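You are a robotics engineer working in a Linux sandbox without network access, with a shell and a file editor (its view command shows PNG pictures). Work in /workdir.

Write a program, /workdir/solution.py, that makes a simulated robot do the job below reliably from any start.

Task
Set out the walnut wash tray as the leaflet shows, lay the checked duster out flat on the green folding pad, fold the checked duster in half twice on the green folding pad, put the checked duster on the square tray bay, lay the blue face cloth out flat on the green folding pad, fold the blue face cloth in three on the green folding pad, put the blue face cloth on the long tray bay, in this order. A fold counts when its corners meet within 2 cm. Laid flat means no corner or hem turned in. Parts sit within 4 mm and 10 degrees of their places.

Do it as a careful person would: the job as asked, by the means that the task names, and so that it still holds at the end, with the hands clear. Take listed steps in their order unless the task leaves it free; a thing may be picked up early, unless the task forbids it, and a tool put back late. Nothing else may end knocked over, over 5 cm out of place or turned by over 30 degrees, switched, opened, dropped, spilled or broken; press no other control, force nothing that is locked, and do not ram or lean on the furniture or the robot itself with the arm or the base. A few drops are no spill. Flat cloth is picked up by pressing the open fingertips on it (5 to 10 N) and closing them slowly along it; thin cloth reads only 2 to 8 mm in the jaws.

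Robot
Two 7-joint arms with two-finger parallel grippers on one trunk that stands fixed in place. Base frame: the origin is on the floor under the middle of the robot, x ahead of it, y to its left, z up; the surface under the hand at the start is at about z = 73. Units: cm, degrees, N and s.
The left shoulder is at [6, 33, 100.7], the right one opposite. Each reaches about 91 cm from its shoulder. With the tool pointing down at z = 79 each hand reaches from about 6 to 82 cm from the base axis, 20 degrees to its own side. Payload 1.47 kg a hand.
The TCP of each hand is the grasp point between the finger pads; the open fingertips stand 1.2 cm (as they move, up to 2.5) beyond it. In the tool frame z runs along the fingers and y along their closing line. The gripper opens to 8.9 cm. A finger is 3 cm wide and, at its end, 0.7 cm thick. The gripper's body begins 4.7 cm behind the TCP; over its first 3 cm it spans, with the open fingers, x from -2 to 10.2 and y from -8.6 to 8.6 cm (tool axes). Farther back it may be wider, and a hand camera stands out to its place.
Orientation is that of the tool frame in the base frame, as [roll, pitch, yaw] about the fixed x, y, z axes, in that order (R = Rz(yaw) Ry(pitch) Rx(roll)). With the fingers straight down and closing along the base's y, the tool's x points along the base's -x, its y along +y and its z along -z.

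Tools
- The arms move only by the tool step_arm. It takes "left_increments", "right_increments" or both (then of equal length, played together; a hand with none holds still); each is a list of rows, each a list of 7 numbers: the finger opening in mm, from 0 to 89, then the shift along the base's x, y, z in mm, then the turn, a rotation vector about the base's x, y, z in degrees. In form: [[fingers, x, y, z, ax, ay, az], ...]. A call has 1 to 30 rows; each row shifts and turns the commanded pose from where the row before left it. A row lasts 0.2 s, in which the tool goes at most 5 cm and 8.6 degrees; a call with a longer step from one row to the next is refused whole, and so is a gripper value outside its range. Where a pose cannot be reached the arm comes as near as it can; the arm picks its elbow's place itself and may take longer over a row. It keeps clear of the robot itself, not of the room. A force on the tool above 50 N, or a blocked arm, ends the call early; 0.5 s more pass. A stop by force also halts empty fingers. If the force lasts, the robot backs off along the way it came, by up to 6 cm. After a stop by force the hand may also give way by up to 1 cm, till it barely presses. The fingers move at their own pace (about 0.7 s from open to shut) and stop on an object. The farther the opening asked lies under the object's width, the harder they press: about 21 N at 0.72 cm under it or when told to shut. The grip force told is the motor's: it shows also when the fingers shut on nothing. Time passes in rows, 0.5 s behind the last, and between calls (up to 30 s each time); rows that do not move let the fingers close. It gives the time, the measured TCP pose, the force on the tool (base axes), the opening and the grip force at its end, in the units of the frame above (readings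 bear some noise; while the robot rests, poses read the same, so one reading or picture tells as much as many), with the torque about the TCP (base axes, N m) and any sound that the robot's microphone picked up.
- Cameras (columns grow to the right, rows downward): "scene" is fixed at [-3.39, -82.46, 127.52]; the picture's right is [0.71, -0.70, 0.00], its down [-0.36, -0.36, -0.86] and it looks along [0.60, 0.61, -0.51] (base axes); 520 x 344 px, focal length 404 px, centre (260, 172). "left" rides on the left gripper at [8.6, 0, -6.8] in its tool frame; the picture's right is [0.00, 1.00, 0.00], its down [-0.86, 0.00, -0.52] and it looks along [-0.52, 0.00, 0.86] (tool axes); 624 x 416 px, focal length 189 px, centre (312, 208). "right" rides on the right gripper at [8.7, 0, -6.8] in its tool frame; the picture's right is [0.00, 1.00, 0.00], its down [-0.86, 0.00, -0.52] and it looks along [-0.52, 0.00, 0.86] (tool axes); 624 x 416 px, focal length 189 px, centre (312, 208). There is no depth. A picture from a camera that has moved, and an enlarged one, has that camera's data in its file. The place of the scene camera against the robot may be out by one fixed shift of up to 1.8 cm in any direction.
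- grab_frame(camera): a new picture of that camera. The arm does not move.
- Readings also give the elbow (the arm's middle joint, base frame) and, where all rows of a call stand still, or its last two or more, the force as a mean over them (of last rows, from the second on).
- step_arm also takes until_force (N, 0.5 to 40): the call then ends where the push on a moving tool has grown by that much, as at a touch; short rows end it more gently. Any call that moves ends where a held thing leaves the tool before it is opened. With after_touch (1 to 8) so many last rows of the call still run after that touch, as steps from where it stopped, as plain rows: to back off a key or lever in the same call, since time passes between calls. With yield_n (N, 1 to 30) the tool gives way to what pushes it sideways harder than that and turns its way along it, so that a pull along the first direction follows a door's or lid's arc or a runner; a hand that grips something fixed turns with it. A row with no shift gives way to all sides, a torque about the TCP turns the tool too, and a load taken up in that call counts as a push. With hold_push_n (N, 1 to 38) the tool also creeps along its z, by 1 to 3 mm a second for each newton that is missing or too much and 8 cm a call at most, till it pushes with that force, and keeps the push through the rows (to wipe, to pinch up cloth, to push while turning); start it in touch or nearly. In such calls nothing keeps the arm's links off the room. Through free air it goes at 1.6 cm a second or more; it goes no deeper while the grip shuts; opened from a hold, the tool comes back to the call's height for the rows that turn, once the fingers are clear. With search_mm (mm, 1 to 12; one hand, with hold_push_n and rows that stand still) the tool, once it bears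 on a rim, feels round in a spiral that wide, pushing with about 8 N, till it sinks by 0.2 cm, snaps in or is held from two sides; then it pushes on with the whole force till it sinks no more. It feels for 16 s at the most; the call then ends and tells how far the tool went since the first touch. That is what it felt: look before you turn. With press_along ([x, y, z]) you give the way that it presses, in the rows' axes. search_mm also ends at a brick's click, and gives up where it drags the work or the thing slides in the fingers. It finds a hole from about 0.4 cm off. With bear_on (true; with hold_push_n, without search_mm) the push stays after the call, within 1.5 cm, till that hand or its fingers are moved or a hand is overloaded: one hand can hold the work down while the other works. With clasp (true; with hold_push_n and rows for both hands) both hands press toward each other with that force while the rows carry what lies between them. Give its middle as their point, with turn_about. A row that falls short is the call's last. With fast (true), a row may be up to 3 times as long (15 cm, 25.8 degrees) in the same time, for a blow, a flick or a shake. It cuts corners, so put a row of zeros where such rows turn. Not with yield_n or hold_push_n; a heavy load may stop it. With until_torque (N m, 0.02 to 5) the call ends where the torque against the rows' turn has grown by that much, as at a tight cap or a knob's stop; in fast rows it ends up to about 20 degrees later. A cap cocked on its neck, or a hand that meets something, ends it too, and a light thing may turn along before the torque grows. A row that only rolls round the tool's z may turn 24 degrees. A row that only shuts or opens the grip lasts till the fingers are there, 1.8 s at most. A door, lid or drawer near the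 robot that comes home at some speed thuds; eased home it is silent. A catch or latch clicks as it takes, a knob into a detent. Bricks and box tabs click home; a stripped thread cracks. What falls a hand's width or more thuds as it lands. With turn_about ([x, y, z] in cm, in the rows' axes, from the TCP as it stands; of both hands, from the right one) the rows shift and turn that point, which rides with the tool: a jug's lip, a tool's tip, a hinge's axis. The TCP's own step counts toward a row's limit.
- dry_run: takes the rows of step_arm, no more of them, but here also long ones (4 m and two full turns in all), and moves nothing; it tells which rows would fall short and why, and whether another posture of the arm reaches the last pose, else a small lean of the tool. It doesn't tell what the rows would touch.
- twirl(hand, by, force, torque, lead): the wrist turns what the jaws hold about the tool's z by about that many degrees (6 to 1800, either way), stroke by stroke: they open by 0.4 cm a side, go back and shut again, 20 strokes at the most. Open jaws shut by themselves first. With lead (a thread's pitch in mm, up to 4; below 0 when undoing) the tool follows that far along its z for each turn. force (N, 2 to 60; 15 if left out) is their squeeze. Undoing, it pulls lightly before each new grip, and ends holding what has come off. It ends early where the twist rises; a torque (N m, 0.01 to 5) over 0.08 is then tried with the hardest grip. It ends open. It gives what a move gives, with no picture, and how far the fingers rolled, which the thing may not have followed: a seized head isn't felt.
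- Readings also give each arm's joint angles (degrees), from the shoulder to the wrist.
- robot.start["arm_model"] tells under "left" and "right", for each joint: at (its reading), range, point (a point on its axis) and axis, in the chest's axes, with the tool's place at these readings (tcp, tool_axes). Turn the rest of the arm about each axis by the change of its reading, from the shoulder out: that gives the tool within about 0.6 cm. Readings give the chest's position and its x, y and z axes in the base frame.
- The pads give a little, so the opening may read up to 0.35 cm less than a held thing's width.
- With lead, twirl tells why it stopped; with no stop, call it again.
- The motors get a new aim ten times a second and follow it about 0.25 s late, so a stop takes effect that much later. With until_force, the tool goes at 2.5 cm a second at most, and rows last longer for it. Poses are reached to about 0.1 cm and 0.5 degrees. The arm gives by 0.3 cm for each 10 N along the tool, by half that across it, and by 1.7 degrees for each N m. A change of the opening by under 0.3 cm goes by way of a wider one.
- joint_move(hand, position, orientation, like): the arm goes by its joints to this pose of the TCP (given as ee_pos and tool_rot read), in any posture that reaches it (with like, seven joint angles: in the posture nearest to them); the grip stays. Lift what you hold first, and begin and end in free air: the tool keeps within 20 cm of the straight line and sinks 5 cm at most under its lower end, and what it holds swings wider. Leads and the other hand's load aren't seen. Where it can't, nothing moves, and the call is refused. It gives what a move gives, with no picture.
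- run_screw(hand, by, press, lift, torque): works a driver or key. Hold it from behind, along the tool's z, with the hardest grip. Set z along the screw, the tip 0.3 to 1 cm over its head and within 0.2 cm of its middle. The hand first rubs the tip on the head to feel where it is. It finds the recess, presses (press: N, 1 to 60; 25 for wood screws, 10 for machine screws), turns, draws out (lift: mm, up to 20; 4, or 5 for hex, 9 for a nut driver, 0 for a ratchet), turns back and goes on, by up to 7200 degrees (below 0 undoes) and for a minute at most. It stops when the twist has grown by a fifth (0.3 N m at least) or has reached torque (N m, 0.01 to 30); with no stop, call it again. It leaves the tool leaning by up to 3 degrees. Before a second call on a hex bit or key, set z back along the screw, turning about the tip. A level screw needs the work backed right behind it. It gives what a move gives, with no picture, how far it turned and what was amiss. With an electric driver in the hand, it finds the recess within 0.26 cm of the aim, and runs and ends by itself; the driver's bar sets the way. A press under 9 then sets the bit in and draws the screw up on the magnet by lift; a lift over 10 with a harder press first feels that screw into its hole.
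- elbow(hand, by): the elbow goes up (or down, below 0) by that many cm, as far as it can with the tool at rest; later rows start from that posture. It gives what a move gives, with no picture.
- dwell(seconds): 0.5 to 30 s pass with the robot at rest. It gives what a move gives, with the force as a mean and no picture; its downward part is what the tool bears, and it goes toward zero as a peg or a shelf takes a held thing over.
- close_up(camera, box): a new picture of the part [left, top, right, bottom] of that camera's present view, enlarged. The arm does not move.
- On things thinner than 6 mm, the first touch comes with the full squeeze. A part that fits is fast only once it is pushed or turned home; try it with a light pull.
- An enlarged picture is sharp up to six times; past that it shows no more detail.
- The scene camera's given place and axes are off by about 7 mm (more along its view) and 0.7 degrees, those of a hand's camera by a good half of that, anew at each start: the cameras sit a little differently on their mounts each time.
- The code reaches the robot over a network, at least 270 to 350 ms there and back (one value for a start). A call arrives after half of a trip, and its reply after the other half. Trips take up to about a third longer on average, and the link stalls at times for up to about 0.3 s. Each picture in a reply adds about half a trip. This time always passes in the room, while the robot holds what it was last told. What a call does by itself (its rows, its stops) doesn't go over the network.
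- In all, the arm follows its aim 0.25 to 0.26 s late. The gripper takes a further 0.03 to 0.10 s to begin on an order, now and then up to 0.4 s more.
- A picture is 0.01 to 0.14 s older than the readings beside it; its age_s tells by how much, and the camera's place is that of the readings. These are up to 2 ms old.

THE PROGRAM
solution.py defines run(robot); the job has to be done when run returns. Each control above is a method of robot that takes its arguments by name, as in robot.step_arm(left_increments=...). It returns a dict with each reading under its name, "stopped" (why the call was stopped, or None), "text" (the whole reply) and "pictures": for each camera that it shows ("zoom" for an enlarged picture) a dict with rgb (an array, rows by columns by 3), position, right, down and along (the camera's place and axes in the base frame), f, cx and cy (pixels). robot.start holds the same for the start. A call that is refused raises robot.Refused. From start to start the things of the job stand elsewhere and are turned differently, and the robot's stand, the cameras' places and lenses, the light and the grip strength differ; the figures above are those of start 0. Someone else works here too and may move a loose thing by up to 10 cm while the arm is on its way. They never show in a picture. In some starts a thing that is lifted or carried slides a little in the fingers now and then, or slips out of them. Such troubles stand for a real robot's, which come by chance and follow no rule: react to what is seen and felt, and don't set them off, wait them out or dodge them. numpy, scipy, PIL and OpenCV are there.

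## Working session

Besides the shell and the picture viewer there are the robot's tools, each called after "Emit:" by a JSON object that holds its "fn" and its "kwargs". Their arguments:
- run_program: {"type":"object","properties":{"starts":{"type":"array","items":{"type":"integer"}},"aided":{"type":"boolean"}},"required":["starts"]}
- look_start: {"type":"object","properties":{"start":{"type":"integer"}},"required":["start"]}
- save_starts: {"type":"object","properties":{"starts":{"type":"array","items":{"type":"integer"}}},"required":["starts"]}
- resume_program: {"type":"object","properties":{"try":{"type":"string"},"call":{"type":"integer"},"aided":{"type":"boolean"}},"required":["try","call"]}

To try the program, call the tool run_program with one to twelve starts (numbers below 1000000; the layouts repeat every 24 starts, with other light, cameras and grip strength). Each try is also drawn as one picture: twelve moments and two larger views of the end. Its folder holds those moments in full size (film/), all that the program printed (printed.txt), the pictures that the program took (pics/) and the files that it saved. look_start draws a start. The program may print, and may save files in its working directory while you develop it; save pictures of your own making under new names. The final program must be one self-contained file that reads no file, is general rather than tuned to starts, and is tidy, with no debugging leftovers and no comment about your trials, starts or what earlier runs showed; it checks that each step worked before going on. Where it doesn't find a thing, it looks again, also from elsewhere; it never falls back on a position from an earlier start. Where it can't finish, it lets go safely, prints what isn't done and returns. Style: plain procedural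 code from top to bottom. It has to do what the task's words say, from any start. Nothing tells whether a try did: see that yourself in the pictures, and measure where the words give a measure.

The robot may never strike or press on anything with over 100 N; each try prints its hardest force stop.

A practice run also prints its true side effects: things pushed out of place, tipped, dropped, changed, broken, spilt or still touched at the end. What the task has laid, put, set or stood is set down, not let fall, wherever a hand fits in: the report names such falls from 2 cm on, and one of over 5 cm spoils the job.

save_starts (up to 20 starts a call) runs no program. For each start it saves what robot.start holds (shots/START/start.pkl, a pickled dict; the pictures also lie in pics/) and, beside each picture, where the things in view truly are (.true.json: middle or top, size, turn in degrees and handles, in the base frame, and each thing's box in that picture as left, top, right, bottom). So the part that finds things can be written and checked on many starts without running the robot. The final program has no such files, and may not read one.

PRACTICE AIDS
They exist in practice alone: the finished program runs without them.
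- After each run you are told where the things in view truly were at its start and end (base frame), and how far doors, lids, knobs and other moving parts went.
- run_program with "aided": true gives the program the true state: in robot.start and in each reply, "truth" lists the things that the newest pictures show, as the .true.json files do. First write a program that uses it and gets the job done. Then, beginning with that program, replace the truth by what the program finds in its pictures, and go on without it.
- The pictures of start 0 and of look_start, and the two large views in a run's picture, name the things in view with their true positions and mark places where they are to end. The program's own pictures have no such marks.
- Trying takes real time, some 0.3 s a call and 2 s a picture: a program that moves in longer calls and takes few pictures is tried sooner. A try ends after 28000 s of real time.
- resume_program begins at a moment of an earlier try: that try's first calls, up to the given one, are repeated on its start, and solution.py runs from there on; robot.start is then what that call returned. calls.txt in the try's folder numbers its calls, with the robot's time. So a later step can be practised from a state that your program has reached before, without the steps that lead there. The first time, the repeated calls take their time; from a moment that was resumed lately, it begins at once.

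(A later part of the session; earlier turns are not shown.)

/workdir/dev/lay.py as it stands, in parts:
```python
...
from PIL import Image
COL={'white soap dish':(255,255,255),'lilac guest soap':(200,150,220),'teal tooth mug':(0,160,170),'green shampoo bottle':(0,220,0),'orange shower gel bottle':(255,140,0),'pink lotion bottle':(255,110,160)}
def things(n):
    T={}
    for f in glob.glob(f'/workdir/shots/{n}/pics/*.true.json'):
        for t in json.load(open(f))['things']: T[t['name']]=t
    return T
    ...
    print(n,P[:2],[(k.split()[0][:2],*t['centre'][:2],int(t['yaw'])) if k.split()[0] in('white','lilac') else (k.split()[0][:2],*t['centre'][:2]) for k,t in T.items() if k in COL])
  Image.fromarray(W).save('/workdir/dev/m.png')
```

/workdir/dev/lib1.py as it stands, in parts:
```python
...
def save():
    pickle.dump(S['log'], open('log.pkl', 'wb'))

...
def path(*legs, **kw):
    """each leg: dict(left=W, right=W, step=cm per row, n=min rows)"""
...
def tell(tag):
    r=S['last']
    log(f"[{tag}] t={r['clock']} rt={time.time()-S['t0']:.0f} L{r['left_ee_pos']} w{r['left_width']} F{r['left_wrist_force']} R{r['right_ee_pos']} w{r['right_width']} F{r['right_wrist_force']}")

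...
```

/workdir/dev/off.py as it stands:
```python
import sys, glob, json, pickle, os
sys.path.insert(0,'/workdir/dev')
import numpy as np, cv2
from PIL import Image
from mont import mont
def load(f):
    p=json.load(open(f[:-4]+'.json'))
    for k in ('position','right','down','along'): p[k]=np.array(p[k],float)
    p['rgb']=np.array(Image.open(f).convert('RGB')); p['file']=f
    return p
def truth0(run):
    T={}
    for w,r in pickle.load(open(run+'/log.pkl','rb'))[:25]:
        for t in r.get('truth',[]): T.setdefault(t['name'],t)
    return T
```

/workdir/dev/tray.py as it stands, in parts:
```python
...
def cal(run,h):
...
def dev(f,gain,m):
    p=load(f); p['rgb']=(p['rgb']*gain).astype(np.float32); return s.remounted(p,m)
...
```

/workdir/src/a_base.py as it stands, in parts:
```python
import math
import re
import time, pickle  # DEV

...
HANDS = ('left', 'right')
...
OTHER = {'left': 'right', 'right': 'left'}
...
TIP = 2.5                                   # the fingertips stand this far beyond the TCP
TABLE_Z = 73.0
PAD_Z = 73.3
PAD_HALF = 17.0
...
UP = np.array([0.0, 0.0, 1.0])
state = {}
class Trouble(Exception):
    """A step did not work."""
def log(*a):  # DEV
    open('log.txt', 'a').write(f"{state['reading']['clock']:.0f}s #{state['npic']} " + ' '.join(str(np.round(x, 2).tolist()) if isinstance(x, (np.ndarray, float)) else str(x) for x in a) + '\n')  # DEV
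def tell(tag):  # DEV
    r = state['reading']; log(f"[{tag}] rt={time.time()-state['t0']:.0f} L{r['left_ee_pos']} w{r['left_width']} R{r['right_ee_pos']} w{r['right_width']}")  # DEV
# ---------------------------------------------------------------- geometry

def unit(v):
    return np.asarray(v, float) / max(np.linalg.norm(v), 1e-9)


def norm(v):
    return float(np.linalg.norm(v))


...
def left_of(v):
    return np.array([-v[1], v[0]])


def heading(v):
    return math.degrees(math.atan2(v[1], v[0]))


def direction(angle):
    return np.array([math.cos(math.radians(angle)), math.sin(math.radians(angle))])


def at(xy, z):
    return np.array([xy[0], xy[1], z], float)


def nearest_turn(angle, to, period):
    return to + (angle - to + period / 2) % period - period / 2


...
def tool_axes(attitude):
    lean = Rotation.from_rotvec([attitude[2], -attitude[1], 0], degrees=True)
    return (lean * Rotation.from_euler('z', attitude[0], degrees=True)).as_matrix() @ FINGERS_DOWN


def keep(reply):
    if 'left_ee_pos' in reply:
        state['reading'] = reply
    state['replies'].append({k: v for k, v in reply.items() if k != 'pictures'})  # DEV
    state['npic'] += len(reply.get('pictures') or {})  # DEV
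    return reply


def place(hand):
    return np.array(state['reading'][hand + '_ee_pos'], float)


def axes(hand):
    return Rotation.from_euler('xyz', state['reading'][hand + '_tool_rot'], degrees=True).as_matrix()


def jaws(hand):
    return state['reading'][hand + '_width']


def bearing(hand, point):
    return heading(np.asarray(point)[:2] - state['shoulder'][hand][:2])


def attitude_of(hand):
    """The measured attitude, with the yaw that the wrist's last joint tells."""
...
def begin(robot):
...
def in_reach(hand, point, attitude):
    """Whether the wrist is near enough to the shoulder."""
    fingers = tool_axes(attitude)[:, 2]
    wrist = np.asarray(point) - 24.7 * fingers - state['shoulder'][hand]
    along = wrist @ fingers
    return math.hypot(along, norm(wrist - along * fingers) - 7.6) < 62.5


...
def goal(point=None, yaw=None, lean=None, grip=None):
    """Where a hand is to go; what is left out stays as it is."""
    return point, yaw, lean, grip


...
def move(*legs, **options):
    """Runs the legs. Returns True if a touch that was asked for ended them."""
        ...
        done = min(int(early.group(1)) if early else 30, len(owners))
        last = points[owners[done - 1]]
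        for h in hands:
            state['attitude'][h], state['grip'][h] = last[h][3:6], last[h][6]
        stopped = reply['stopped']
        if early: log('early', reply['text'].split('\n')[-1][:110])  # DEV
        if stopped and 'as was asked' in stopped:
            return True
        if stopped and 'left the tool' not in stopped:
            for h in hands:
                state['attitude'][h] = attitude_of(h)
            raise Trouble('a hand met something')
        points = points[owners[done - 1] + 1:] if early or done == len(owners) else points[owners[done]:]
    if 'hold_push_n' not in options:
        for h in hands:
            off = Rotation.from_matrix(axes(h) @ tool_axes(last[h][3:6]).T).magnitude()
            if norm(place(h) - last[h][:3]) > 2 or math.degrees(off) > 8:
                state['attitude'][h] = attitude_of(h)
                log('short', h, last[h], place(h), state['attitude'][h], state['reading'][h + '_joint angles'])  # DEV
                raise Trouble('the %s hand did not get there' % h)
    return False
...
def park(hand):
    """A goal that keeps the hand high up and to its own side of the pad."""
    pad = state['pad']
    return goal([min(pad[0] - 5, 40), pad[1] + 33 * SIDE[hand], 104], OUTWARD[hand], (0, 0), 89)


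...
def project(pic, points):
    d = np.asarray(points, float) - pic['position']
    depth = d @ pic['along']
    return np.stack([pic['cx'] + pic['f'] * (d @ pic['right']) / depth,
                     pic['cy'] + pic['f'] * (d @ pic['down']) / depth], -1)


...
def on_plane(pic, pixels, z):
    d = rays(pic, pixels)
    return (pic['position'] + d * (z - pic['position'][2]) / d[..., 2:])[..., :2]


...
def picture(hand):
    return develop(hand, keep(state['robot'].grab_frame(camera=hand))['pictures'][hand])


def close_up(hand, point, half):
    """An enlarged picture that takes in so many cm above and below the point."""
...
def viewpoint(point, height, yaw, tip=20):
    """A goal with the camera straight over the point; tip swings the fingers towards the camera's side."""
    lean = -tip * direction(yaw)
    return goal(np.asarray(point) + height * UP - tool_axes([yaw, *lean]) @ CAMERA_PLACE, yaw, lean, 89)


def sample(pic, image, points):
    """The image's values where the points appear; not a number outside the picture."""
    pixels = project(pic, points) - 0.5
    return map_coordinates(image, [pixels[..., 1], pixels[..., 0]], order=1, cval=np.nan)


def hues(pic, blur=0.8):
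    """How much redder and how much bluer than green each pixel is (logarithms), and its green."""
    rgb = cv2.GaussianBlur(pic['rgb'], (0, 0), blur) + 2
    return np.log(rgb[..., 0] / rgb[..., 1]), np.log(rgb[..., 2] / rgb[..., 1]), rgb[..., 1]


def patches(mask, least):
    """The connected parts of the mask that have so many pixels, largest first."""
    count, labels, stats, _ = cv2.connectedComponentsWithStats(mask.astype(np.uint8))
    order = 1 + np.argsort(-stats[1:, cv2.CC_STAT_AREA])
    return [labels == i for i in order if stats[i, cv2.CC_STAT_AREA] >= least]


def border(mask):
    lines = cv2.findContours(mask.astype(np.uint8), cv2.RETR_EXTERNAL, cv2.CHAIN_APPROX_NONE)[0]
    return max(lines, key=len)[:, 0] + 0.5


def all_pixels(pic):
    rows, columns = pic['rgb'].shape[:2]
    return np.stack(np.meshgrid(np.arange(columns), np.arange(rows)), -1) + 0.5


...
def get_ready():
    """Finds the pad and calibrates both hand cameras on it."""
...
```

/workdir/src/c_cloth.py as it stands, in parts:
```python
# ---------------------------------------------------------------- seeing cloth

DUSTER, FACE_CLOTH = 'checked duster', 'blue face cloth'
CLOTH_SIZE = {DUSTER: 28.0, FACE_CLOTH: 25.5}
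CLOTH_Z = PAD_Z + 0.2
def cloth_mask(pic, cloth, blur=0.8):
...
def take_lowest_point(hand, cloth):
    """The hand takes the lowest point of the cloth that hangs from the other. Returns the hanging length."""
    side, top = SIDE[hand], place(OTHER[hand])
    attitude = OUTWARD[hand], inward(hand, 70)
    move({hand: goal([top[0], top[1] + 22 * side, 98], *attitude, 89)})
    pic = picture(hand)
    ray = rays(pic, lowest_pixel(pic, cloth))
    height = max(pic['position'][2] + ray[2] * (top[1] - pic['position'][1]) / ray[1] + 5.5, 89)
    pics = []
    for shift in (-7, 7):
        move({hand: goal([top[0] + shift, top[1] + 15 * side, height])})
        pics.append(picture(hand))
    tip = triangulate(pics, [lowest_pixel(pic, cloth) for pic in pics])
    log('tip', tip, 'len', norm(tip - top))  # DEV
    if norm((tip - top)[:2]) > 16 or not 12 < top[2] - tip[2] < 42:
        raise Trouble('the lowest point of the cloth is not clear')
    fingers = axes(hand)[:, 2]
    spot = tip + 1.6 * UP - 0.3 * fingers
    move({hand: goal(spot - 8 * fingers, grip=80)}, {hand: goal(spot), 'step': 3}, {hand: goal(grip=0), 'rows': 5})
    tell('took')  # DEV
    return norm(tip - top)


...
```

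```bash
cd /workdir; python3 - <<'E'
import sys; sys.path.insert(0,'dev')
from lay import things
import numpy as np
for n in (5,9,10,12,16,22,23):
    T=things(n); P=T['green folding pad']['top']
    for k,t in T.items():
        if 'leaf' in k or 'card' in k or 'sheet' in k: print(n,k,(np.array(t['centre'])-P).round(1),t['size'],t['yaw'],t.get('foot_top_z'))
E
cat > src/b_tray.py <<'E'


# ---------------------------------------------------------------- the tray and its parts

# rim: height of the outline that is seen from above; hold: height of the fingertips when it is set in;
# place: in the tray's frame, as the leaflet shows it; floor: the level it stands on there.
Part = namedtuple('Part', 'length width height rim hold place floor red blue')
DISH, SOAP = 'white soap dish', 'lilac guest soap'
PARTS = {
    DISH: Part(9.0, 5.6, 2.4, 2.2, 1.4, (12.03, 10.38), 73.6, (-0.04, 0.1), (-0.125, 0.02)),
    SOAP: Part(7.0, 4.0, 2.4, 1.9, 1.3, (12.03, 10.38), 74.0, (0.06, 0.24), (0.07, 0.3)),
    'teal tooth mug': Part(5.5, 5.5, 8.5, 8.5, 4.6, (12.03, 0.5), 73.6, (-4, -0.3), (-0.06, 0.2)),
    'pink lotion bottle': Part(3.0, 3.0, 7.2, 5.3, 2.6, (5.82, 0.1), 73.6, (0.24, 0.65), (-0.14, 0.14)),
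    'orange shower gel bottle': Part(3.0, 3.0, 7.2, 5.3, 2.6, (5.82, 6.28), 73.6, (0.3, 0.9), (-4, -0.75)),
    'green shampoo bottle': Part(3.0, 3.0, 7.2, 5.3, 2.6, (5.82, 12.44), 73.6, (-1.2, -0.25), (-1.4, -0.33)),
}
TRAY_TOP = 74.8
TRAY_HALF = 15.8
SQUARE_BAY, LONG_BAY = (-14.9, 2.5, -2.4, 14.98), (-14.9, 14.9, -14.96, -3.18)
RECESSES = (SQUARE_BAY, LONG_BAY, (9.12, 14.92, 5.78, 14.98), (9.12, 14.92, -2.38, 3.38),
            (4.22, 7.42, 10.84, 14.04), (4.22, 7.42, 4.68, 7.88), (4.22, 7.42, -1.5, 1.7))
LEAFLET_FOOT = 34.5     # the leaflet's stand begins this far beyond the middle of the pad
LOOK_Z = 96.0


def placed(pose, points):
    """Points given in the frame of a pose (x, y, turn), in the base frame."""
    ahead = direction(pose[2])
    return pose[:2] + np.asarray(points, float) @ np.array([ahead, left_of(ahead)])


def rectangle(near, far, right, left, spacing):
    """Points along the sides of a rectangle, and their outward normals."""
    ends, points, normals = np.array([[near, right], [far, right], [far, left], [near, left]]), [], []
    for first, last in zip(ends, np.roll(ends, -1, 0)):
        count = math.ceil(norm(last - first) / spacing)
        points += [first + (last - first) * (i + 0.5) / count for i in range(count)]
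        normals += [-left_of(unit(last - first))] * count
    return np.array(points), np.array(normals)


def use(hand):
    """Sends the other hand out of the way."""
    other = OTHER[hand]
    if norm(place(other) - park(other)[0]) > 5:
        move({other: goal(at(place(other), max(place(other)[2], 92)))}, {other: park(other)})


def look_down(hand, point, z=LOOK_Z, yaw=180):
    use(hand)
    move({hand: goal(at(place(hand), max(place(hand)[2], 87)))}, {hand: viewpoint(at(point, z), 0, yaw, 15)})
    return picture(hand)


def walnut(red, blue):
    return (red > 0.2) & (red < 0.7) & (blue < -0.24) & (blue > -0.8)


def fit_tray(pic, tray):
    """The tray's pose from the steps down into its recesses, starting from a pose that is nearly right."""
    points, normals = (np.concatenate(both) for both in zip(*(rectangle(*box, 0.5) for box in RECESSES)))
    red, blue, green = hues(pic, 0.5)
    for reach in (0.7, 0.35, 0.3):
        steps = np.arange(-reach, reach, 0.02)
        lines = placed(tray, points[:, None] + normals[:, None] * steps[:, None])
        lines = np.dstack([lines, np.full(lines.shape[:2], TRAY_TOP)])
        rise = gaussian_filter1d(sample(pic, green, lines), 2, axis=1, order=1)
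        seen = walnut(sample(pic, red, lines), sample(pic, blue, lines)).mean(1) > 0.8
        seen &= np.nan_to_num(rise.max(1)) > 0.7
        if seen.sum() < 60:
            return None
        edges = lines[seen, rise[seen].argmax(1), :2]
        result = least_squares(lambda pose: ((edges - placed(pose, points[seen]))
                                             * (placed(pose, normals[seen]) - pose[:2])).sum(1) / 0.03, tray, loss='cauchy')
        tray = result.x
    log('tray', tray, int(seen.sum()), float(np.median(abs(result.fun))))  # DEV
    return tray if np.median(abs(result.fun)) < 2 else None


def find_tray():
    """Finds the tray, and measures it from two opposite sides. Half the difference is the camera's own error."""
    for shift in ((0, -36), (0, -48), (-8, -28), (10, -36)):
        pic = look_down('right', state['pad'][:2] + shift, 110, 90)
        for patch in patches(walnut(*hues(pic, 1.5)[:2]), 3000):
            middle, size, turn = cv2.minAreaRect(on_plane(pic, border(patch), TRAY_TOP).astype(np.float32))
            rough = np.array([*middle, nearest_turn(turn, 0, 90)])
            if max(abs(np.array(size) - 2 * TRAY_HALF)) > 3 or (rough := fit_tray(pic, rough)) is None:
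                continue
            poses = []
            for yaw in (90, 270):
                pic = look_down('right', placed(rough, (5, 4)), yaw=yaw)
                poses.append(fit_tray(pic, rough))
            if all(pose is not None for pose in poses):
                error = at(placed(poses[1], (5, 4)) - placed(poses[0], (5, 4)), 0) / 2
                state['mount']['right'][:3] -= [error @ pic[key] for key in ('right', 'down', 'along')]
                state['tray'] = np.mean(poses, 0)
                log('TRAY', state['tray'], 'error', error)  # DEV
                return
    raise Trouble('the tray was not found')


def level_under(name, point):
    """The level on which the part would stand there."""
    if max(abs(point - state['tray'][:2])) < TRAY_HALF:
        return PARTS[name].floor
    return PAD_Z if max(abs(point - state['pad'][:2])) < PAD_HALF else TABLE_Z


def spot(pic, colours, name):
    """The pose (x, y, turn) of the standing part in the picture, and its outline's size; or None."""
    part, (red, blue, green), nadir, best = PARTS[name], colours, pic['position'][:2], None
    mask = (red > part.red[0]) & (red < part.red[1]) & (blue > part.blue[0]) & (blue < part.blue[1])
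    mask &= green > (125 if name == DISH else 20)
    mask = cv2.morphologyEx(mask.astype(np.uint8), cv2.MORPH_OPEN, np.ones((3, 3), np.uint8))
    size = np.array([part.length, part.width])
    for patch in patches(cv2.morphologyEx(mask, cv2.MORPH_CLOSE, np.ones((5, 5), np.uint8)), 40)[:12]:
        pixels = border(patch)
        if (pixels < 2).any() or (pixels > np.array(mask.shape[::-1]) - 2).any():
            continue
        level = level_under(name, on_plane(pic, pixels.mean(0), PAD_Z + part.rim))
        line = on_plane(pic, pixels, level + part.rim)
        _, sides, turn = cv2.minAreaRect(line.astype(np.float32))
        turn = heading(line.mean(0) - nadir) if part.length == part.width else turn + 90 * (sides[1] > sides[0])
        frame = np.array([direction(turn), left_of(direction(turn))])
        low, high = ((line - nadir) @ frame.T).min(0), ((line - nadir) @ frame.T).max(0)
        middle = np.where(low > 0, high - size / 2, np.where(high < 0, low + size / 2, (low + high) / 2))
        flank = np.maximum(abs(middle) - size / 2, 0) * part.rim / (pic['position'][2] - level)
        misfit = (np.maximum(size - (high - low), high - low - size - flank) / size).max()
        pose = np.r_[nadir + middle @ frame, turn]
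        on_leaflet = pose[0] > state['pad'][0] + LEAFLET_FOOT - 1 and abs(pose[1] - state['pad'][1] + 3) < 26
        if misfit < 0.22 and not on_leaflet and (best is None or misfit < best[0]):
            best = misfit, pose, high - low
    return best and best[1:]


def survey(hand, point, z=LOOK_Z):
    """Looks down from over the point and notes where things stand. Returns the picture and the parts in it."""
    pic, seen = look_down(hand, point, z), []
    colours = hues(pic)
    for name in PARTS:
        found = spot(pic, colours, name)
        if found and norm(found[0][:2] - point) < z - TABLE_Z:
            state['parts'][name] = found[0]
            seen.append(name)
    return pic, seen


def nearer_hand(point):
    on_pad = max(abs(point - state['pad'][:2])) < PAD_HALF - 4
    return 'right' if on_pad or point[1] < 0 else 'left'


def find_part(name):
    """Measures the part from straight above. If it is not where it was, it is looked for all over the table."""
    pad = state['pad'][:2]
    for shift in (None, (20, -22), (20, 12), (0, 0), (4, -36), (16, -46), (10, 32)):
        if shift and name not in survey(nearer_hand(pad + shift), pad + shift, 108)[1]:
            continue
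        for _ in range(3 * (name in state['parts'])):
            point = state['parts'][name][:2]
            hand = nearer_hand(point)
            pic, seen = survey(hand, point)
            if name in seen and norm(state['parts'][name][:2] - point) > 1.2:
                continue
            near = close_up(hand, at(point, PAD_Z + PARTS[name].rim), PARTS[name].length / 2 + 3)
            found = spot(near, hues(near, 1.2), name)
            if not found:
                break
            state['parts'][name] = found[0]
            log('part', name.split()[0], found[0], found[1], 'true', truth(name))  # DEV
            return pic, *found
    raise Trouble('the %s was not found standing anywhere' % name)


def obstacles(*left_out):
    """Points on the leaflet, the tray's edge, the heaps of cloth and the parts."""
    pad = state['pad'][:2]
    points = [at(pad + [LEAFLET_FOOT + 0.45 * rise, y], TABLE_Z + rise) for rise in range(0, 28, 2) for y in range(-22, 18, 2)]
    if 'tray' not in left_out:
        points += [at(p, TRAY_TOP) for p in placed(state['tray'], rectangle(*[-TRAY_HALF, TRAY_HALF] * 2, 1)[0])]
    for name, pose in state['parts'].items():
        part = PARTS[name]
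        ring = [part.width / 2 * direction(angle) for angle in range(0, 360, 20)] if part.length == part.width \
            else rectangle(-part.length / 2, part.length / 2, -part.width / 2, part.width / 2, 0.7)[0]
        if name not in left_out:
            points += [at(p, level_under(name, pose[:2]) + z) for p in placed(pose, ring) for z in np.arange(part.height, 0, -1.5)]
    return np.vstack([points, *state['heaps']])


def finger_reach(opening):
    """How far the fingertips stand beyond the TCP at this opening (cm)."""
    return TIP - 1.3 * (opening / 8.9) ** 3.5


def clearance(point, attitude, opening, points):
    """The least distance of the points from fingers, knuckles, body and camera."""
    local = (points - point) @ tool_axes(attitude)
    local[:, 1] = abs(local[:, 1])
    half, tip = opening / 2, finger_reach(opening)
    boxes = np.array([[-1.5, 0, tip - 1.1, 1.5, half + 0.75, tip], [-1.5, 0, tip - 5, 1.5, half + 1.7, tip - 1.1],
                      [-1.5, 0, -9, 1.5, half + 3.4, tip - 5], [-0.8, 0, -9, 0.8, 5.3 + 0.8 * half, tip - 6.2],
                      [-3.3, 0, -20, 3.3, 5.3, -4.7], [6.8, 0, -11, 11, 2.5, -6.6], [-6, 0, -12.5, 0, 2, -8.3]])
    outside = np.maximum(boxes[:, None, :3] - local, local - boxes[:, None, 3:])
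    return (np.linalg.norm(outside.clip(0), axis=2) + outside.max(2).clip(max=0)).min()


def in_range(hand, point, yaw):
    return abs(yaw - bearing(hand, point) - 180) < 165


def plan_fetch(name, pose):
    """The hand, TCP, attitude and width that take the part with most room and least lean."""
    part, level, options = PARTS[name], level_under(name, pose[:2]), []
    points = obstacles(name, *(['tray', DISH] if level > PAD_Z else []))
    points = points[np.linalg.norm(points[:, :2] - pose[:2], axis=1) < 22]
    if part.length == part.width:
        grips, rolls = [(yaw, part.width) for yaw in range(-30, 390, 15)], [0]
    else:
        sides = (part.width, part.length)
        grips = [(pose[2] % 180 + 90 * k, sides[k % 2]) for k in range(-3, 5) if sides[k % 2] < 8]
        rolls = range(-20, 21, 4)
    for hand, (yaw, width), pitch, roll in itertools.product(HANDS, grips, range(-40, 41, 5), rolls):
        attitude = np.r_[yaw, pitch * direction(yaw) + roll * left_of(direction(yaw))]
        frame, opening = tool_axes(attitude), min(width + 1.8, 8.7)
        low = max(part.hold - 1.2, 0.35) if level <= PAD_Z else part.hold
        point = at(pose, level + low + 1.5 * abs(frame[2, 0]) + (opening / 2 + 0.3) * abs(frame[2, 1]) - finger_reach(width) * frame[2, 2])
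        point[:2] -= 1.2 * frame[:2, 2]
        if in_range(hand, point, yaw) and in_reach(hand, point + 3 * UP, attitude) and in_reach(hand, point, attitude):
            cost = 0.015 * abs(pitch) + 0.06 * abs(roll) + 0.001 * abs(yaw - 180) + 0.3 * (width > 6) + 0.15 * (hand != nearer_hand(pose[:2]))
            options.append((cost, hand, point, attitude, width, opening))
    best = None
    for cost, hand, point, attitude, width, opening in sorted(options, key=lambda option: option[0]):
        if best and cost > best[0]:
            break
        room = min(clearance(point - back * tool_axes(attitude)[:, 2], attitude, opening, points) for back in (0, 3, 6))
        if not best or cost + 2 * max(1.2 - room, 0) < best[0]:
            best = cost + 2 * max(1.2 - room, 0), hand, point, attitude, width, opening
            state['room'] = room  # DEV
    if not best:
        raise Trouble('the %s is out of reach' % name)
    log('fetch', name.split()[0], *best[1:], 'room', float(state['room']))  # DEV
    return best[1:]


def take(hand, name, point, attitude, width, opening):
    """Goes down along the fingers, feeling for anything in the way, and shuts them on the part."""
    fingers = tool_axes(attitude)[:, 2]
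    above = point + fingers * (87 - point[2]) / fingers[2]
    use(hand)
    move({hand: goal(at(place(hand), max(place(hand)[2], 87)))}, {hand: goal(above, attitude[0], attitude[1:], 10 * opening)})
    if move({hand: goal(point), 'step': 0.5}, until_force=6):
        raise Trouble('something is in the way of the fingers')
    move({hand: goal(point, grip=10 * width - 3), 'rows': 3, 'ease': True}, {hand: goal(grip=0), 'rows': 2})
    log('took', jaws(hand), place(hand) - point)  # DEV
    if abs(jaws(hand) - width + 0.1) > 0.5:
        raise Trouble('the %s is not in the jaws' % name)
    pose = state['parts'][name]
    state['held'] = hand, name, place(hand) - at(pose, level_under(name, pose[:2])), attitude


def carry(end, level, turn):
    """Carries the held part, as low as the way allows, to over the end, and turns it. Returns the TCP's offset from its foot."""
    hand, name, offset, attitude = state['held']
    part, start, points = PARTS[name], (place(hand) - offset)[:2], obstacles(name, 'tray')
    turned = np.r_[attitude[0] + turn, placed(np.r_[0, 0, turn], attitude[1:])]
    after = at(placed(np.r_[0, 0, turn], offset[:2]), offset[2])
    radius = part.width / 2 if part.length == part.width else math.hypot(part.length, part.width) / 2

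    def is_free(via, z):
        for share in np.linspace(0.1, 1, 8):
            for foot, lag, pose in ((start + (via - start) * share, offset, attitude),
                                    (via + (end - via) * share, offset + (after - offset) * share, attitude + (turned - attitude) * share)):
                if (clearance(at(foot, z) + lag, pose, jaws(hand), points) < 0.7
                        or (np.linalg.norm(points[points[:, 2] > z - 1.2, :2] - foot, axis=1) < radius + 1).any()):
                    return False
        return True

    vias = [start + 8 * direction(heading(end - start) + angle) for angle in (0, 30, -30, 60, -60, 90, -90)]
    via, z = next(((via, z) for z in (max(76.2, level + 1.4), 77.8, 80, 82.2) for via in vias if is_free(via, z)), (start, 84))
    log('carry', z, via - start)  # DEV
    move({hand: goal(at(start, z) + offset), 'step': 1.5}, {hand: goal(at(via, z) + offset), 'step': 3},
         {hand: goal(at(end, z) + after, turned[0], turned[1:]), 'step': 3}, {hand: goal(at(end, level + 1.2) + after), 'step': 1.5})
    state['held'] = hand, name, after, turned
    return after


def release():
    """Opens the jaws a little and draws them off the part."""
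    hand = state.pop('held')[0]
    fingers = axes(hand)[:, 2]
    move({hand: goal(grip=min(10 * jaws(hand) + 13, 89)), 'rows': 3},
         {hand: goal(place(hand) - 3 * fingers), 'step': 1.5}, {hand: goal(at(place(hand) - 5 * fingers, 88))})


def stand_on_pad():
    """Sets the held part down on a free place on the pad."""
    hand, name = state['held'][:2]
    points, liked = obstacles(name)[:, :2], state['pad'][:2] + [2, -3]
    spots = [liked + [x, y] for x in range(-9, 10, 3) for y in range(-6, 10, 3)]
    end = min(spots, key=lambda p: norm(p - liked) - 10 * min(np.linalg.norm(points - p, axis=1).min(), 10))
    offset = carry(end, PAD_Z, 0)
    move({hand: goal(at(end, PAD_Z - 1) + offset), 'step': 0.22}, until_force=3)
    log('stood', place(hand) - at(end, PAD_Z) - offset, jaws(hand))  # DEV
    state['parts'][name] = np.r_[end, state['parts'][name][2]]
    release()


def label_heading(name, middle):
    """The direction in which the label of a bottle on the pad faces, from views all round it."""
    part, angles = PARTS[name], np.arange(0, 360, 2)
    outward = np.array([direction(angle) for angle in angles])
    skin = np.array([[at(middle + 1.5 * way, PAD_Z + z) for z in np.arange(1.7, 3.5, 0.2)] for way in outward])
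    facing, paper = [], []
    for yaw in (300, 180, 60):
        move({'right': goal(at(middle - 5 * direction(yaw), 86), yaw, (0, 0), 89)})
        pic = close_up('right', at(middle, PAD_Z + 3), 4)
        red, blue, _ = hues(pic)
        facing.append(outward @ unit(pic['position'][:2] - middle))
        paper.append((np.hypot(sample(pic, red, skin) - 0.05, sample(pic, blue, skin) + 0.08) < 0.17).mean(1))
    paper = np.array(paper)[np.argmax(facing, 0), np.arange(len(angles))]
    log('paper', ''.join(str(int(9 * p)) for p in paper[::2]))  # DEV
    window = np.abs(nearest_turn(angles[:, None] - angles, 0, 360)) < 70
    near = window[np.argmax(window @ paper)] & (paper > 0.5)
    if near.sum() < 20:
        raise Trouble('the label of the %s is not seen' % name)
    return heading(outward[near].sum(0))


def set_in(name, pose):
    """Takes the part from the pad with upright fingers, and sets it into its place in the tray."""
    part, tray = PARTS[name], state['tray']
    end = placed(tray, part.place)
    if name == SOAP:
        end = state['parts'][DISH][:2]
    if part.length > part.width:
        grips = [(nearest_turn(pose[2], yaw, 180), tray[2] + put) for yaw in (90, 270) for put in (90, 270)]
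    else:
        turn = tray[2] + 180 - label_heading(name, pose[:2]) if 'bottle' in name else 0
        grips = [(nearest_turn(put - turn, 215, 360), put) for put in range(30, 340, 10)]
        log('label', float(tray[2] + 180 - turn))  # DEV
    points, lift = obstacles(name, 'tray', DISH), part.hold + finger_reach(part.width)

    def cost(grip):
        room = min(clearance(at(pose, PAD_Z + lift), [grip[0], 0, 0], part.width + 1.8, points),
                   clearance(at(end, part.floor + lift), [grip[1], 0, 0], part.width + 1.3, points))
        return abs(grip[1] - grip[0]) + abs(grip[1] - 180) - 400 * min(room, 1.2)

    yaw, put = min((grip for grip in grips if in_range('right', pose, grip[0]) and in_range('right', end, grip[1])), key=cost)
    take('right', name, at(pose, PAD_Z + lift), np.array([yaw, 0, 0]), part.width, part.width + 1.8)
    rim = TRAY_TOP + 1.2 * (name == SOAP)
    carry(end, rim, put - yaw)
    move({'right': goal(at(end, rim + 0.8 + lift), put), 'rows': 2})
    log('hover', place('right')[:2] - end, attitude_of('right') - [put, 0, 0], jaws('right'))  # DEV
    move({'right': goal(at(end, part.floor + lift - 0.3)), 'step': 0.2}, until_force=4)
    log('touch', place('right') - at(end, part.floor + lift), state['reading']['right_wrist_force'])  # DEV
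    if name != SOAP and place('right')[2] > part.floor + lift + 0.45:
        move({'right': goal(), 'rows': 3}, hold_push_n=8, search_mm=5)
        log('search', place('right') - at(end, part.floor + lift), state['reading']['text'].split('\n')[-1][:200])  # DEV
    if place('right')[2] > rim + lift - 0.5:
        raise Trouble('the %s did not go in' % name)
    state['parts'][name] = np.r_[end, tray[2] + 90]
    release()


def sits(name, pic, pose, size):
    """Whether the part is down in its place."""
    part, tray = PARTS[name], fit_tray(pic, state['tray'])
    if tray is None or norm(placed(tray, part.place) - placed(state['tray'], part.place)) > 0.15:
        find_tray()
        tray = state['tray']
    turn = abs(nearest_turn(pose[2] - tray[2] - 90, 0, 180)) * (part.length > part.width)
    log('sits?', pose[:2] - placed(tray, part.place), float(turn), size / [part.length, part.width])  # DEV
    return norm(pose[:2] - placed(tray, part.place)) < 0.3 and turn < 6


def free_the_hands():
    """After a mishap: sets down what is still held, and lifts the hands clear."""
    if 'held' in state and jaws(state['held'][0]) > 2:
        try:
            stand_on_pad()
        except Trouble:
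            pass
    state.pop('held', None)
    for hand in HANDS:
        if place(hand)[2] < 86:
            move({hand: goal(grip=min(10 * jaws(hand) + 13, 89)), 'rows': 3}, {hand: goal(at(place(hand), 88)), 'step': 2})


def set_out_part(name):
    """The part is fetched to the pad, where it can be measured and taken exactly, and from there goes into the tray."""
    for _ in range(10):
        try:
            pic, pose, size = find_part(name)
            if level_under(name, pose[:2]) > PAD_Z and sits(name, pic, pose, size):
                return
            if max(abs(pose[:2] - state['pad'][:2])) < PAD_HALF - 4:
                set_in(name, pose)
            else:
                hand, *grip = plan_fetch(name, pose)
                take(hand, name, *grip)
                stand_on_pad()
        except Trouble as trouble:
            log('TROUBLE', trouble)  # DEV
            free_the_hands()
    raise Trouble('the %s is not in its place' % name)


def set_out_tray():
    state.update(parts={}, heaps=[])
    find_tray()
    pad = state['pad'][:2]
    survey('right', pad + [20, -22], 108)
    pic, _ = survey('left', pad + [14, 16], 110)
    for cloth in CLOTH_SIZE:
        mask = cloth_mask(pic, cloth)
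        if mask is not None:
            state['heaps'].append([at(p, 75) for p in on_plane(pic, all_pixels(pic)[::4, ::4][mask[::4, ::4]], 75)])
    log('survey', [(k.split()[0], (v[:2] - truth(k)[:2]).round(1).tolist()) for k, v in state['parts'].items()])  # DEV
    for name in PARTS:
        set_out_part(name)
E
python3 - <<'E'
import re
p='/workdir/src/a_base.py'; s=open(p).read()
s=s.replace("import math\nimport re\n","import itertools\nimport math\nimport re\nfrom collections import namedtuple\n")
s=s.replace("""# ---------------------------------------------------------------- geometry
""","""def truth(name):  # DEV
    t = state.get('truth', {}).get(name); return np.array([*t['centre'], t['yaw'], t['tilt']]) if t else np.zeros(5)  # DEV
# ---------------------------------------------------------------- geometry
""")
s=s.replace("""    state['npic'] +=""","""    state.setdefault('truth', {}).update({t['name']: t for t in reply.get('truth') or []})  # DEV
    state['npic'] +=""")
s=s.replace("""        if stopped and 'left the tool' not in stopped:
            for h in hands:
                state['attitude'][h] = attitude_of(h)
            raise Trouble('a hand met something')
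""","""        if stopped and ('held' in state or 'left the tool' not in stopped):
            for h in hands:
                state['attitude'][h] = attitude_of(h)
            raise Trouble(stopped)
""")
open(p,'w').write(s)
p='/workdir/src/c_cloth.py'; s=open(p).read()
s=s.replace("FACE_CLOTH: 25.5","FACE_CLOTH: 26.0").replace("# ---------------------------------------------------------------- seeing cloth","\n\n# ---------------------------------------------------------------- seeing cloth")
open(p,'w').write(s)
E
cat > src/x_tray.py <<'E'


def run(robot):
    begin(robot)
    try:
        get_ready(); tell('ready')
        set_out_tray()
        move({h: park(h) for h in HANDS})
    except Exception as e:
        import traceback; log(traceback.format_exc()[-600:])
    tell('end'); pickle.dump(state['replies'],open('log.pkl','wb'))
E
cat src/a_base.py src/b_tray.py src/c_cloth.py src/x_tray.py > solution.py
cat > /tmp/g.py <<'E'
import sys; sys.path.insert(0,'/workdir/dev')
from tray import *
from lay import things
import time
np.set_printoptions(precision=2,suppress=True,linewidth=170)
s.log=lambda *a: print('   ',*a)
for n in range(8,15):
    run=f'/workdir/runs/008_start{n}'; T=things(n); P=np.array(T['green folding pad']['top'])
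    F=sorted(glob.glob(run+'/pics/*.png'),key=lambda f:(int(os.path.basename(f).split('_')[0]),f))
    s.state.update(pad=np.r_[P[:2],0],tray=np.r_[P[:2]+[0,-36],0])
    for h,ii in (('right',(9,10)),('left',(14,15))):
        try: g,m,pd=cal(run,h)
        except Exception as e: print(n,h,e); continue
        for i in ii:
            p=dev(F[i],g,m); c=s.hues(p); out=[]
            for k in s.PARTS:
                f=s.spot(p,c,k)
                if f: out.append((k[:2],(f[0][:2]-T[k]['centre'][:2]).round(1).tolist()))
            print(n,h,i,out)
        if h=='right':
            p=dev(F[6],g,m); print(n,'tray',s.fit_tray(p,s.state['tray']+[.3,-.3,.7])-s.state['tray'])
E
python3 /tmp/g.py 2>&1 | grep -v mount
```

```text
5 wash tray leaflet [41.6 -0.5 13. ] [42.0, 19.3, 26.5] -88.0 [73.0, 99.5]
9 wash tray leaflet [41.9 -2.7 13. ] [42.0, 19.3, 26.5] -93.0 [73.0, 99.5]
10 wash tray leaflet [40.4 -4.8 13. ] [42.0, 19.3, 26.5] -88.0 [73.0, 99.5]
12 wash tray leaflet [42.4 -3.5 13. ] [42.0, 19.3, 26.5] -90.0 [73.0, 99.5]
16 wash tray leaflet [42.4 -3.5 13. ] [42.0, 19.3, 26.5] -90.0 [73.0, 99.5]
22 wash tray leaflet [42.4 -3.5 13. ] [42.0, 19.3, 26.5] -90.0 [73.0, 99.5]
23 wash tray leaflet [42.4 -3.5 13. ] [42.0, 19.3, 26.5] -90.0 [73.0, 99.5]
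8 right 9 [('wh', [0.1, 0.1]), ('li', [-0.2, 0.3]), ('te', [-0.1, -0.4]), ('pi', [-23.3, 33.9]), ('gr', [-1.3, 0.9])]
8 right 10 [('te', [-0.0, -0.2]), ('pi', [0.3, -0.6]), ('gr', [-0.6, 0.4])]
    tray [ 45.58 -32.63   0.13] 291 0.7336641662824008
8 tray [ 0.08 -0.13  0.13]
8 left 14 [('wh', [0.0, -0.2]), ('li', [-0.2, 0.2]), ('te', [0.0, 0.1]), ('pi', [-17.3, 52.6]), ('or', [-0.3, 1.5])]
8 left 15 [('wh', [0.0, -0.1]), ('li', [-0.0, 0.1])]
9 right 9 [('wh', [-0.3, 0.2]), ('te', [-0.2, -0.3]), ('pi', [-0.4, 1.2])]
9 right 10 [('pi', [-0.3, 0.7]), ('gr', [-0.4, -0.2])]
    tray [ 40.41 -42.43   0.25] 323 1.3264232915385874
9 tray [-0.09  0.07  0.25]
9 left 14 [('wh', [-0.0, 0.1]), ('li', [0.0, -0.1]), ('te', [0.0, 0.2]), ('or', [0.2, 1.6]), ('gr', [-0.1, 1.3])]
9 left 15 [('wh', [-0.0, 0.1]), ('li', [0.0, -0.0])]
10 right 9 [('te', [-0.0, -0.1]), ('pi', [-0.7, 1.1])]
10 right 10 [('pi', [-0.4, 0.6]), ('gr', [-0.0, 0.2])]
    tray [ 45.47 -27.37   0.15] 282 1.277211926460136
10 tray [-0.03  0.13  0.15]
10 left 14 [('wh', [-0.1, 0.0]), ('li', [-0.1, -0.2]), ('te', [0.0, 0.2]), ('or', [-0.1, 1.7]), ('gr', [-0.0, 1.3])]
10 left 15 [('wh', [-0.1, 0.0]), ('li', [-0.0, -0.1])]
11 right 9 [('wh', [0.2, 0.1]), ('li', [0.2, 0.1]), ('te', [0.0, -0.3]), ('pi', [-34.4, 34.7])]
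11 right 10 [('pi', [-0.3, -0.6]), ('or', [-0.2, 0.9]), ('gr', [-0.0, 0.0])]
    tray [ 40.73 -27.52   0.04] 347 1.281641422268204
11 tray [ 0.23 -0.02  0.04]
11 left 14 [('wh', [-0.0, -0.1]), ('li', [-0.1, -0.1]), ('te', [-0.0, 0.1]), ('pi', [-0.2, 1.0]), ('gr', [-0.1, 1.1])]
11 left 15 [('wh', [-0.0, -0.1]), ('li', [-0.1, -0.0])]
12 right 9 [('wh', [0.2, 0.2]), ('te', [0.0, -0.2]), ('pi', [0.2, -1.2]), ('gr', [0.0, 1.7])]
12 right 10 [('or', [-0.2, -0.2])]
    tray [ 50.67 -37.52   0.06] 304 1.2602876012072355
12 tray [ 0.17 -0.02  0.06]
12 left 14 [('wh', [0.1, -0.1]), ('li', [0.1, -0.1]), ('te', [0.0, 0.2]), ('pi', [0.2, 1.0]), ('or', [-0.1, 1.5])]
12 left 15 [('wh', [0.1, -0.1]), ('li', [0.1, -0.0])]
13 right 9 [('wh', [0.1, -0.3]), ('te', [0.1, -0.3])]
13 right 10 [('pi', [0.1, 0.1]), ('or', [0.1, 1.1])]
    tray [ 50.65 -37.41   0.09] 307 0.6741946548913833
13 tray [0.15 0.09 0.09]
13 left 14 [('wh', [-0.0, -0.1]), ('li', [-0.0, -0.2]), ('te', [0.0, 0.1]), ('pi', [-0.1, 0.9]), ('gr', [0.1, 1.3])]
13 left 15 [('wh', [-0.0, -0.1]), ('li', [-0.0, -0.1])]
14 right 9 [('wh', [-0.1, 0.0]), ('li', [0.2, -0.0]), ('te', [0.1, -0.4])]
14 right 10 [('or', [0.5, -0.2]), ('gr', [-0.6, -0.2])]
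    tray [ 50.64 -37.59   0.04] 336 1.289007493831998
14 tray [ 0.14 -0.09  0.04]
14 left 14 [('wh', [0.0, 0.1]), ('li', [0.0, -0.1]), ('te', [0.1, 0.4]), ('pi', [-21.9, -2.6]), ('or', [0.2, 1.4]), ('gr', [-0.1, 1.3])]
14 left 15 [('wh', [0.0, 0.0]), ('li', [0.0, -0.1]), ('pi', [0.3, -0.5])]
```

```bash
cd /workdir; cat > /tmp/g.py <<'E'
import sys; sys.path.insert(0,'/workdir/dev')
from tray import *
from lay import things
s.log=lambda *a: 0
ims=[]
for n in (8,10,13):
    run=f'/workdir/runs/008_start{n}'; T=things(n)
    F=sorted(glob.glob(run+'/pics/*.png'),key=lambda f:(int(os.path.basename(f).split('_')[0]),f))
    g,m,pd=cal(run,'right'); p=dev(F[10],g,m); r,b,gr=s.hues(p)
    row=[]
    for k in list(s.PARTS)[2:]:
        u=s.project(p,T[k]['centre']).astype(int); h=90 if 'mug' in k else 60
        def cut(a): 
            a=np.pad(a,[(200,200),(200,200)]+[(0,0)]*(a.ndim-2)); return cv2.resize(a[u[1]+200-h:u[1]+200+h,u[0]+200-h:u[0]+200+h],(190,190))
        ch=np.dstack([128+200*r,128+0*r,128+200*b]).clip(0,255).astype(np.uint8)
        im=cut(p['rgb'].clip(0,255).astype(np.uint8)); part=s.PARTS[k]
        mask=((r > part.red[0]) & (r < part.red[1]) & (b > part.blue[0]) & (b < part.blue[1])).astype(np.uint8)
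        c=cut(ch); cv2.drawContours(c,cv2.findContours(cut(mask),cv2.RETR_LIST,cv2.CHAIN_APPROX_NONE)[0],-1,(255,255,255),1)
        row+=[im,c]
    ims.append(np.hstack(row))
Image.fromarray(np.vstack(ims)).save('/workdir/dev/m.png')
E
python3 /tmp/g.py
```

```text
(no output)
```

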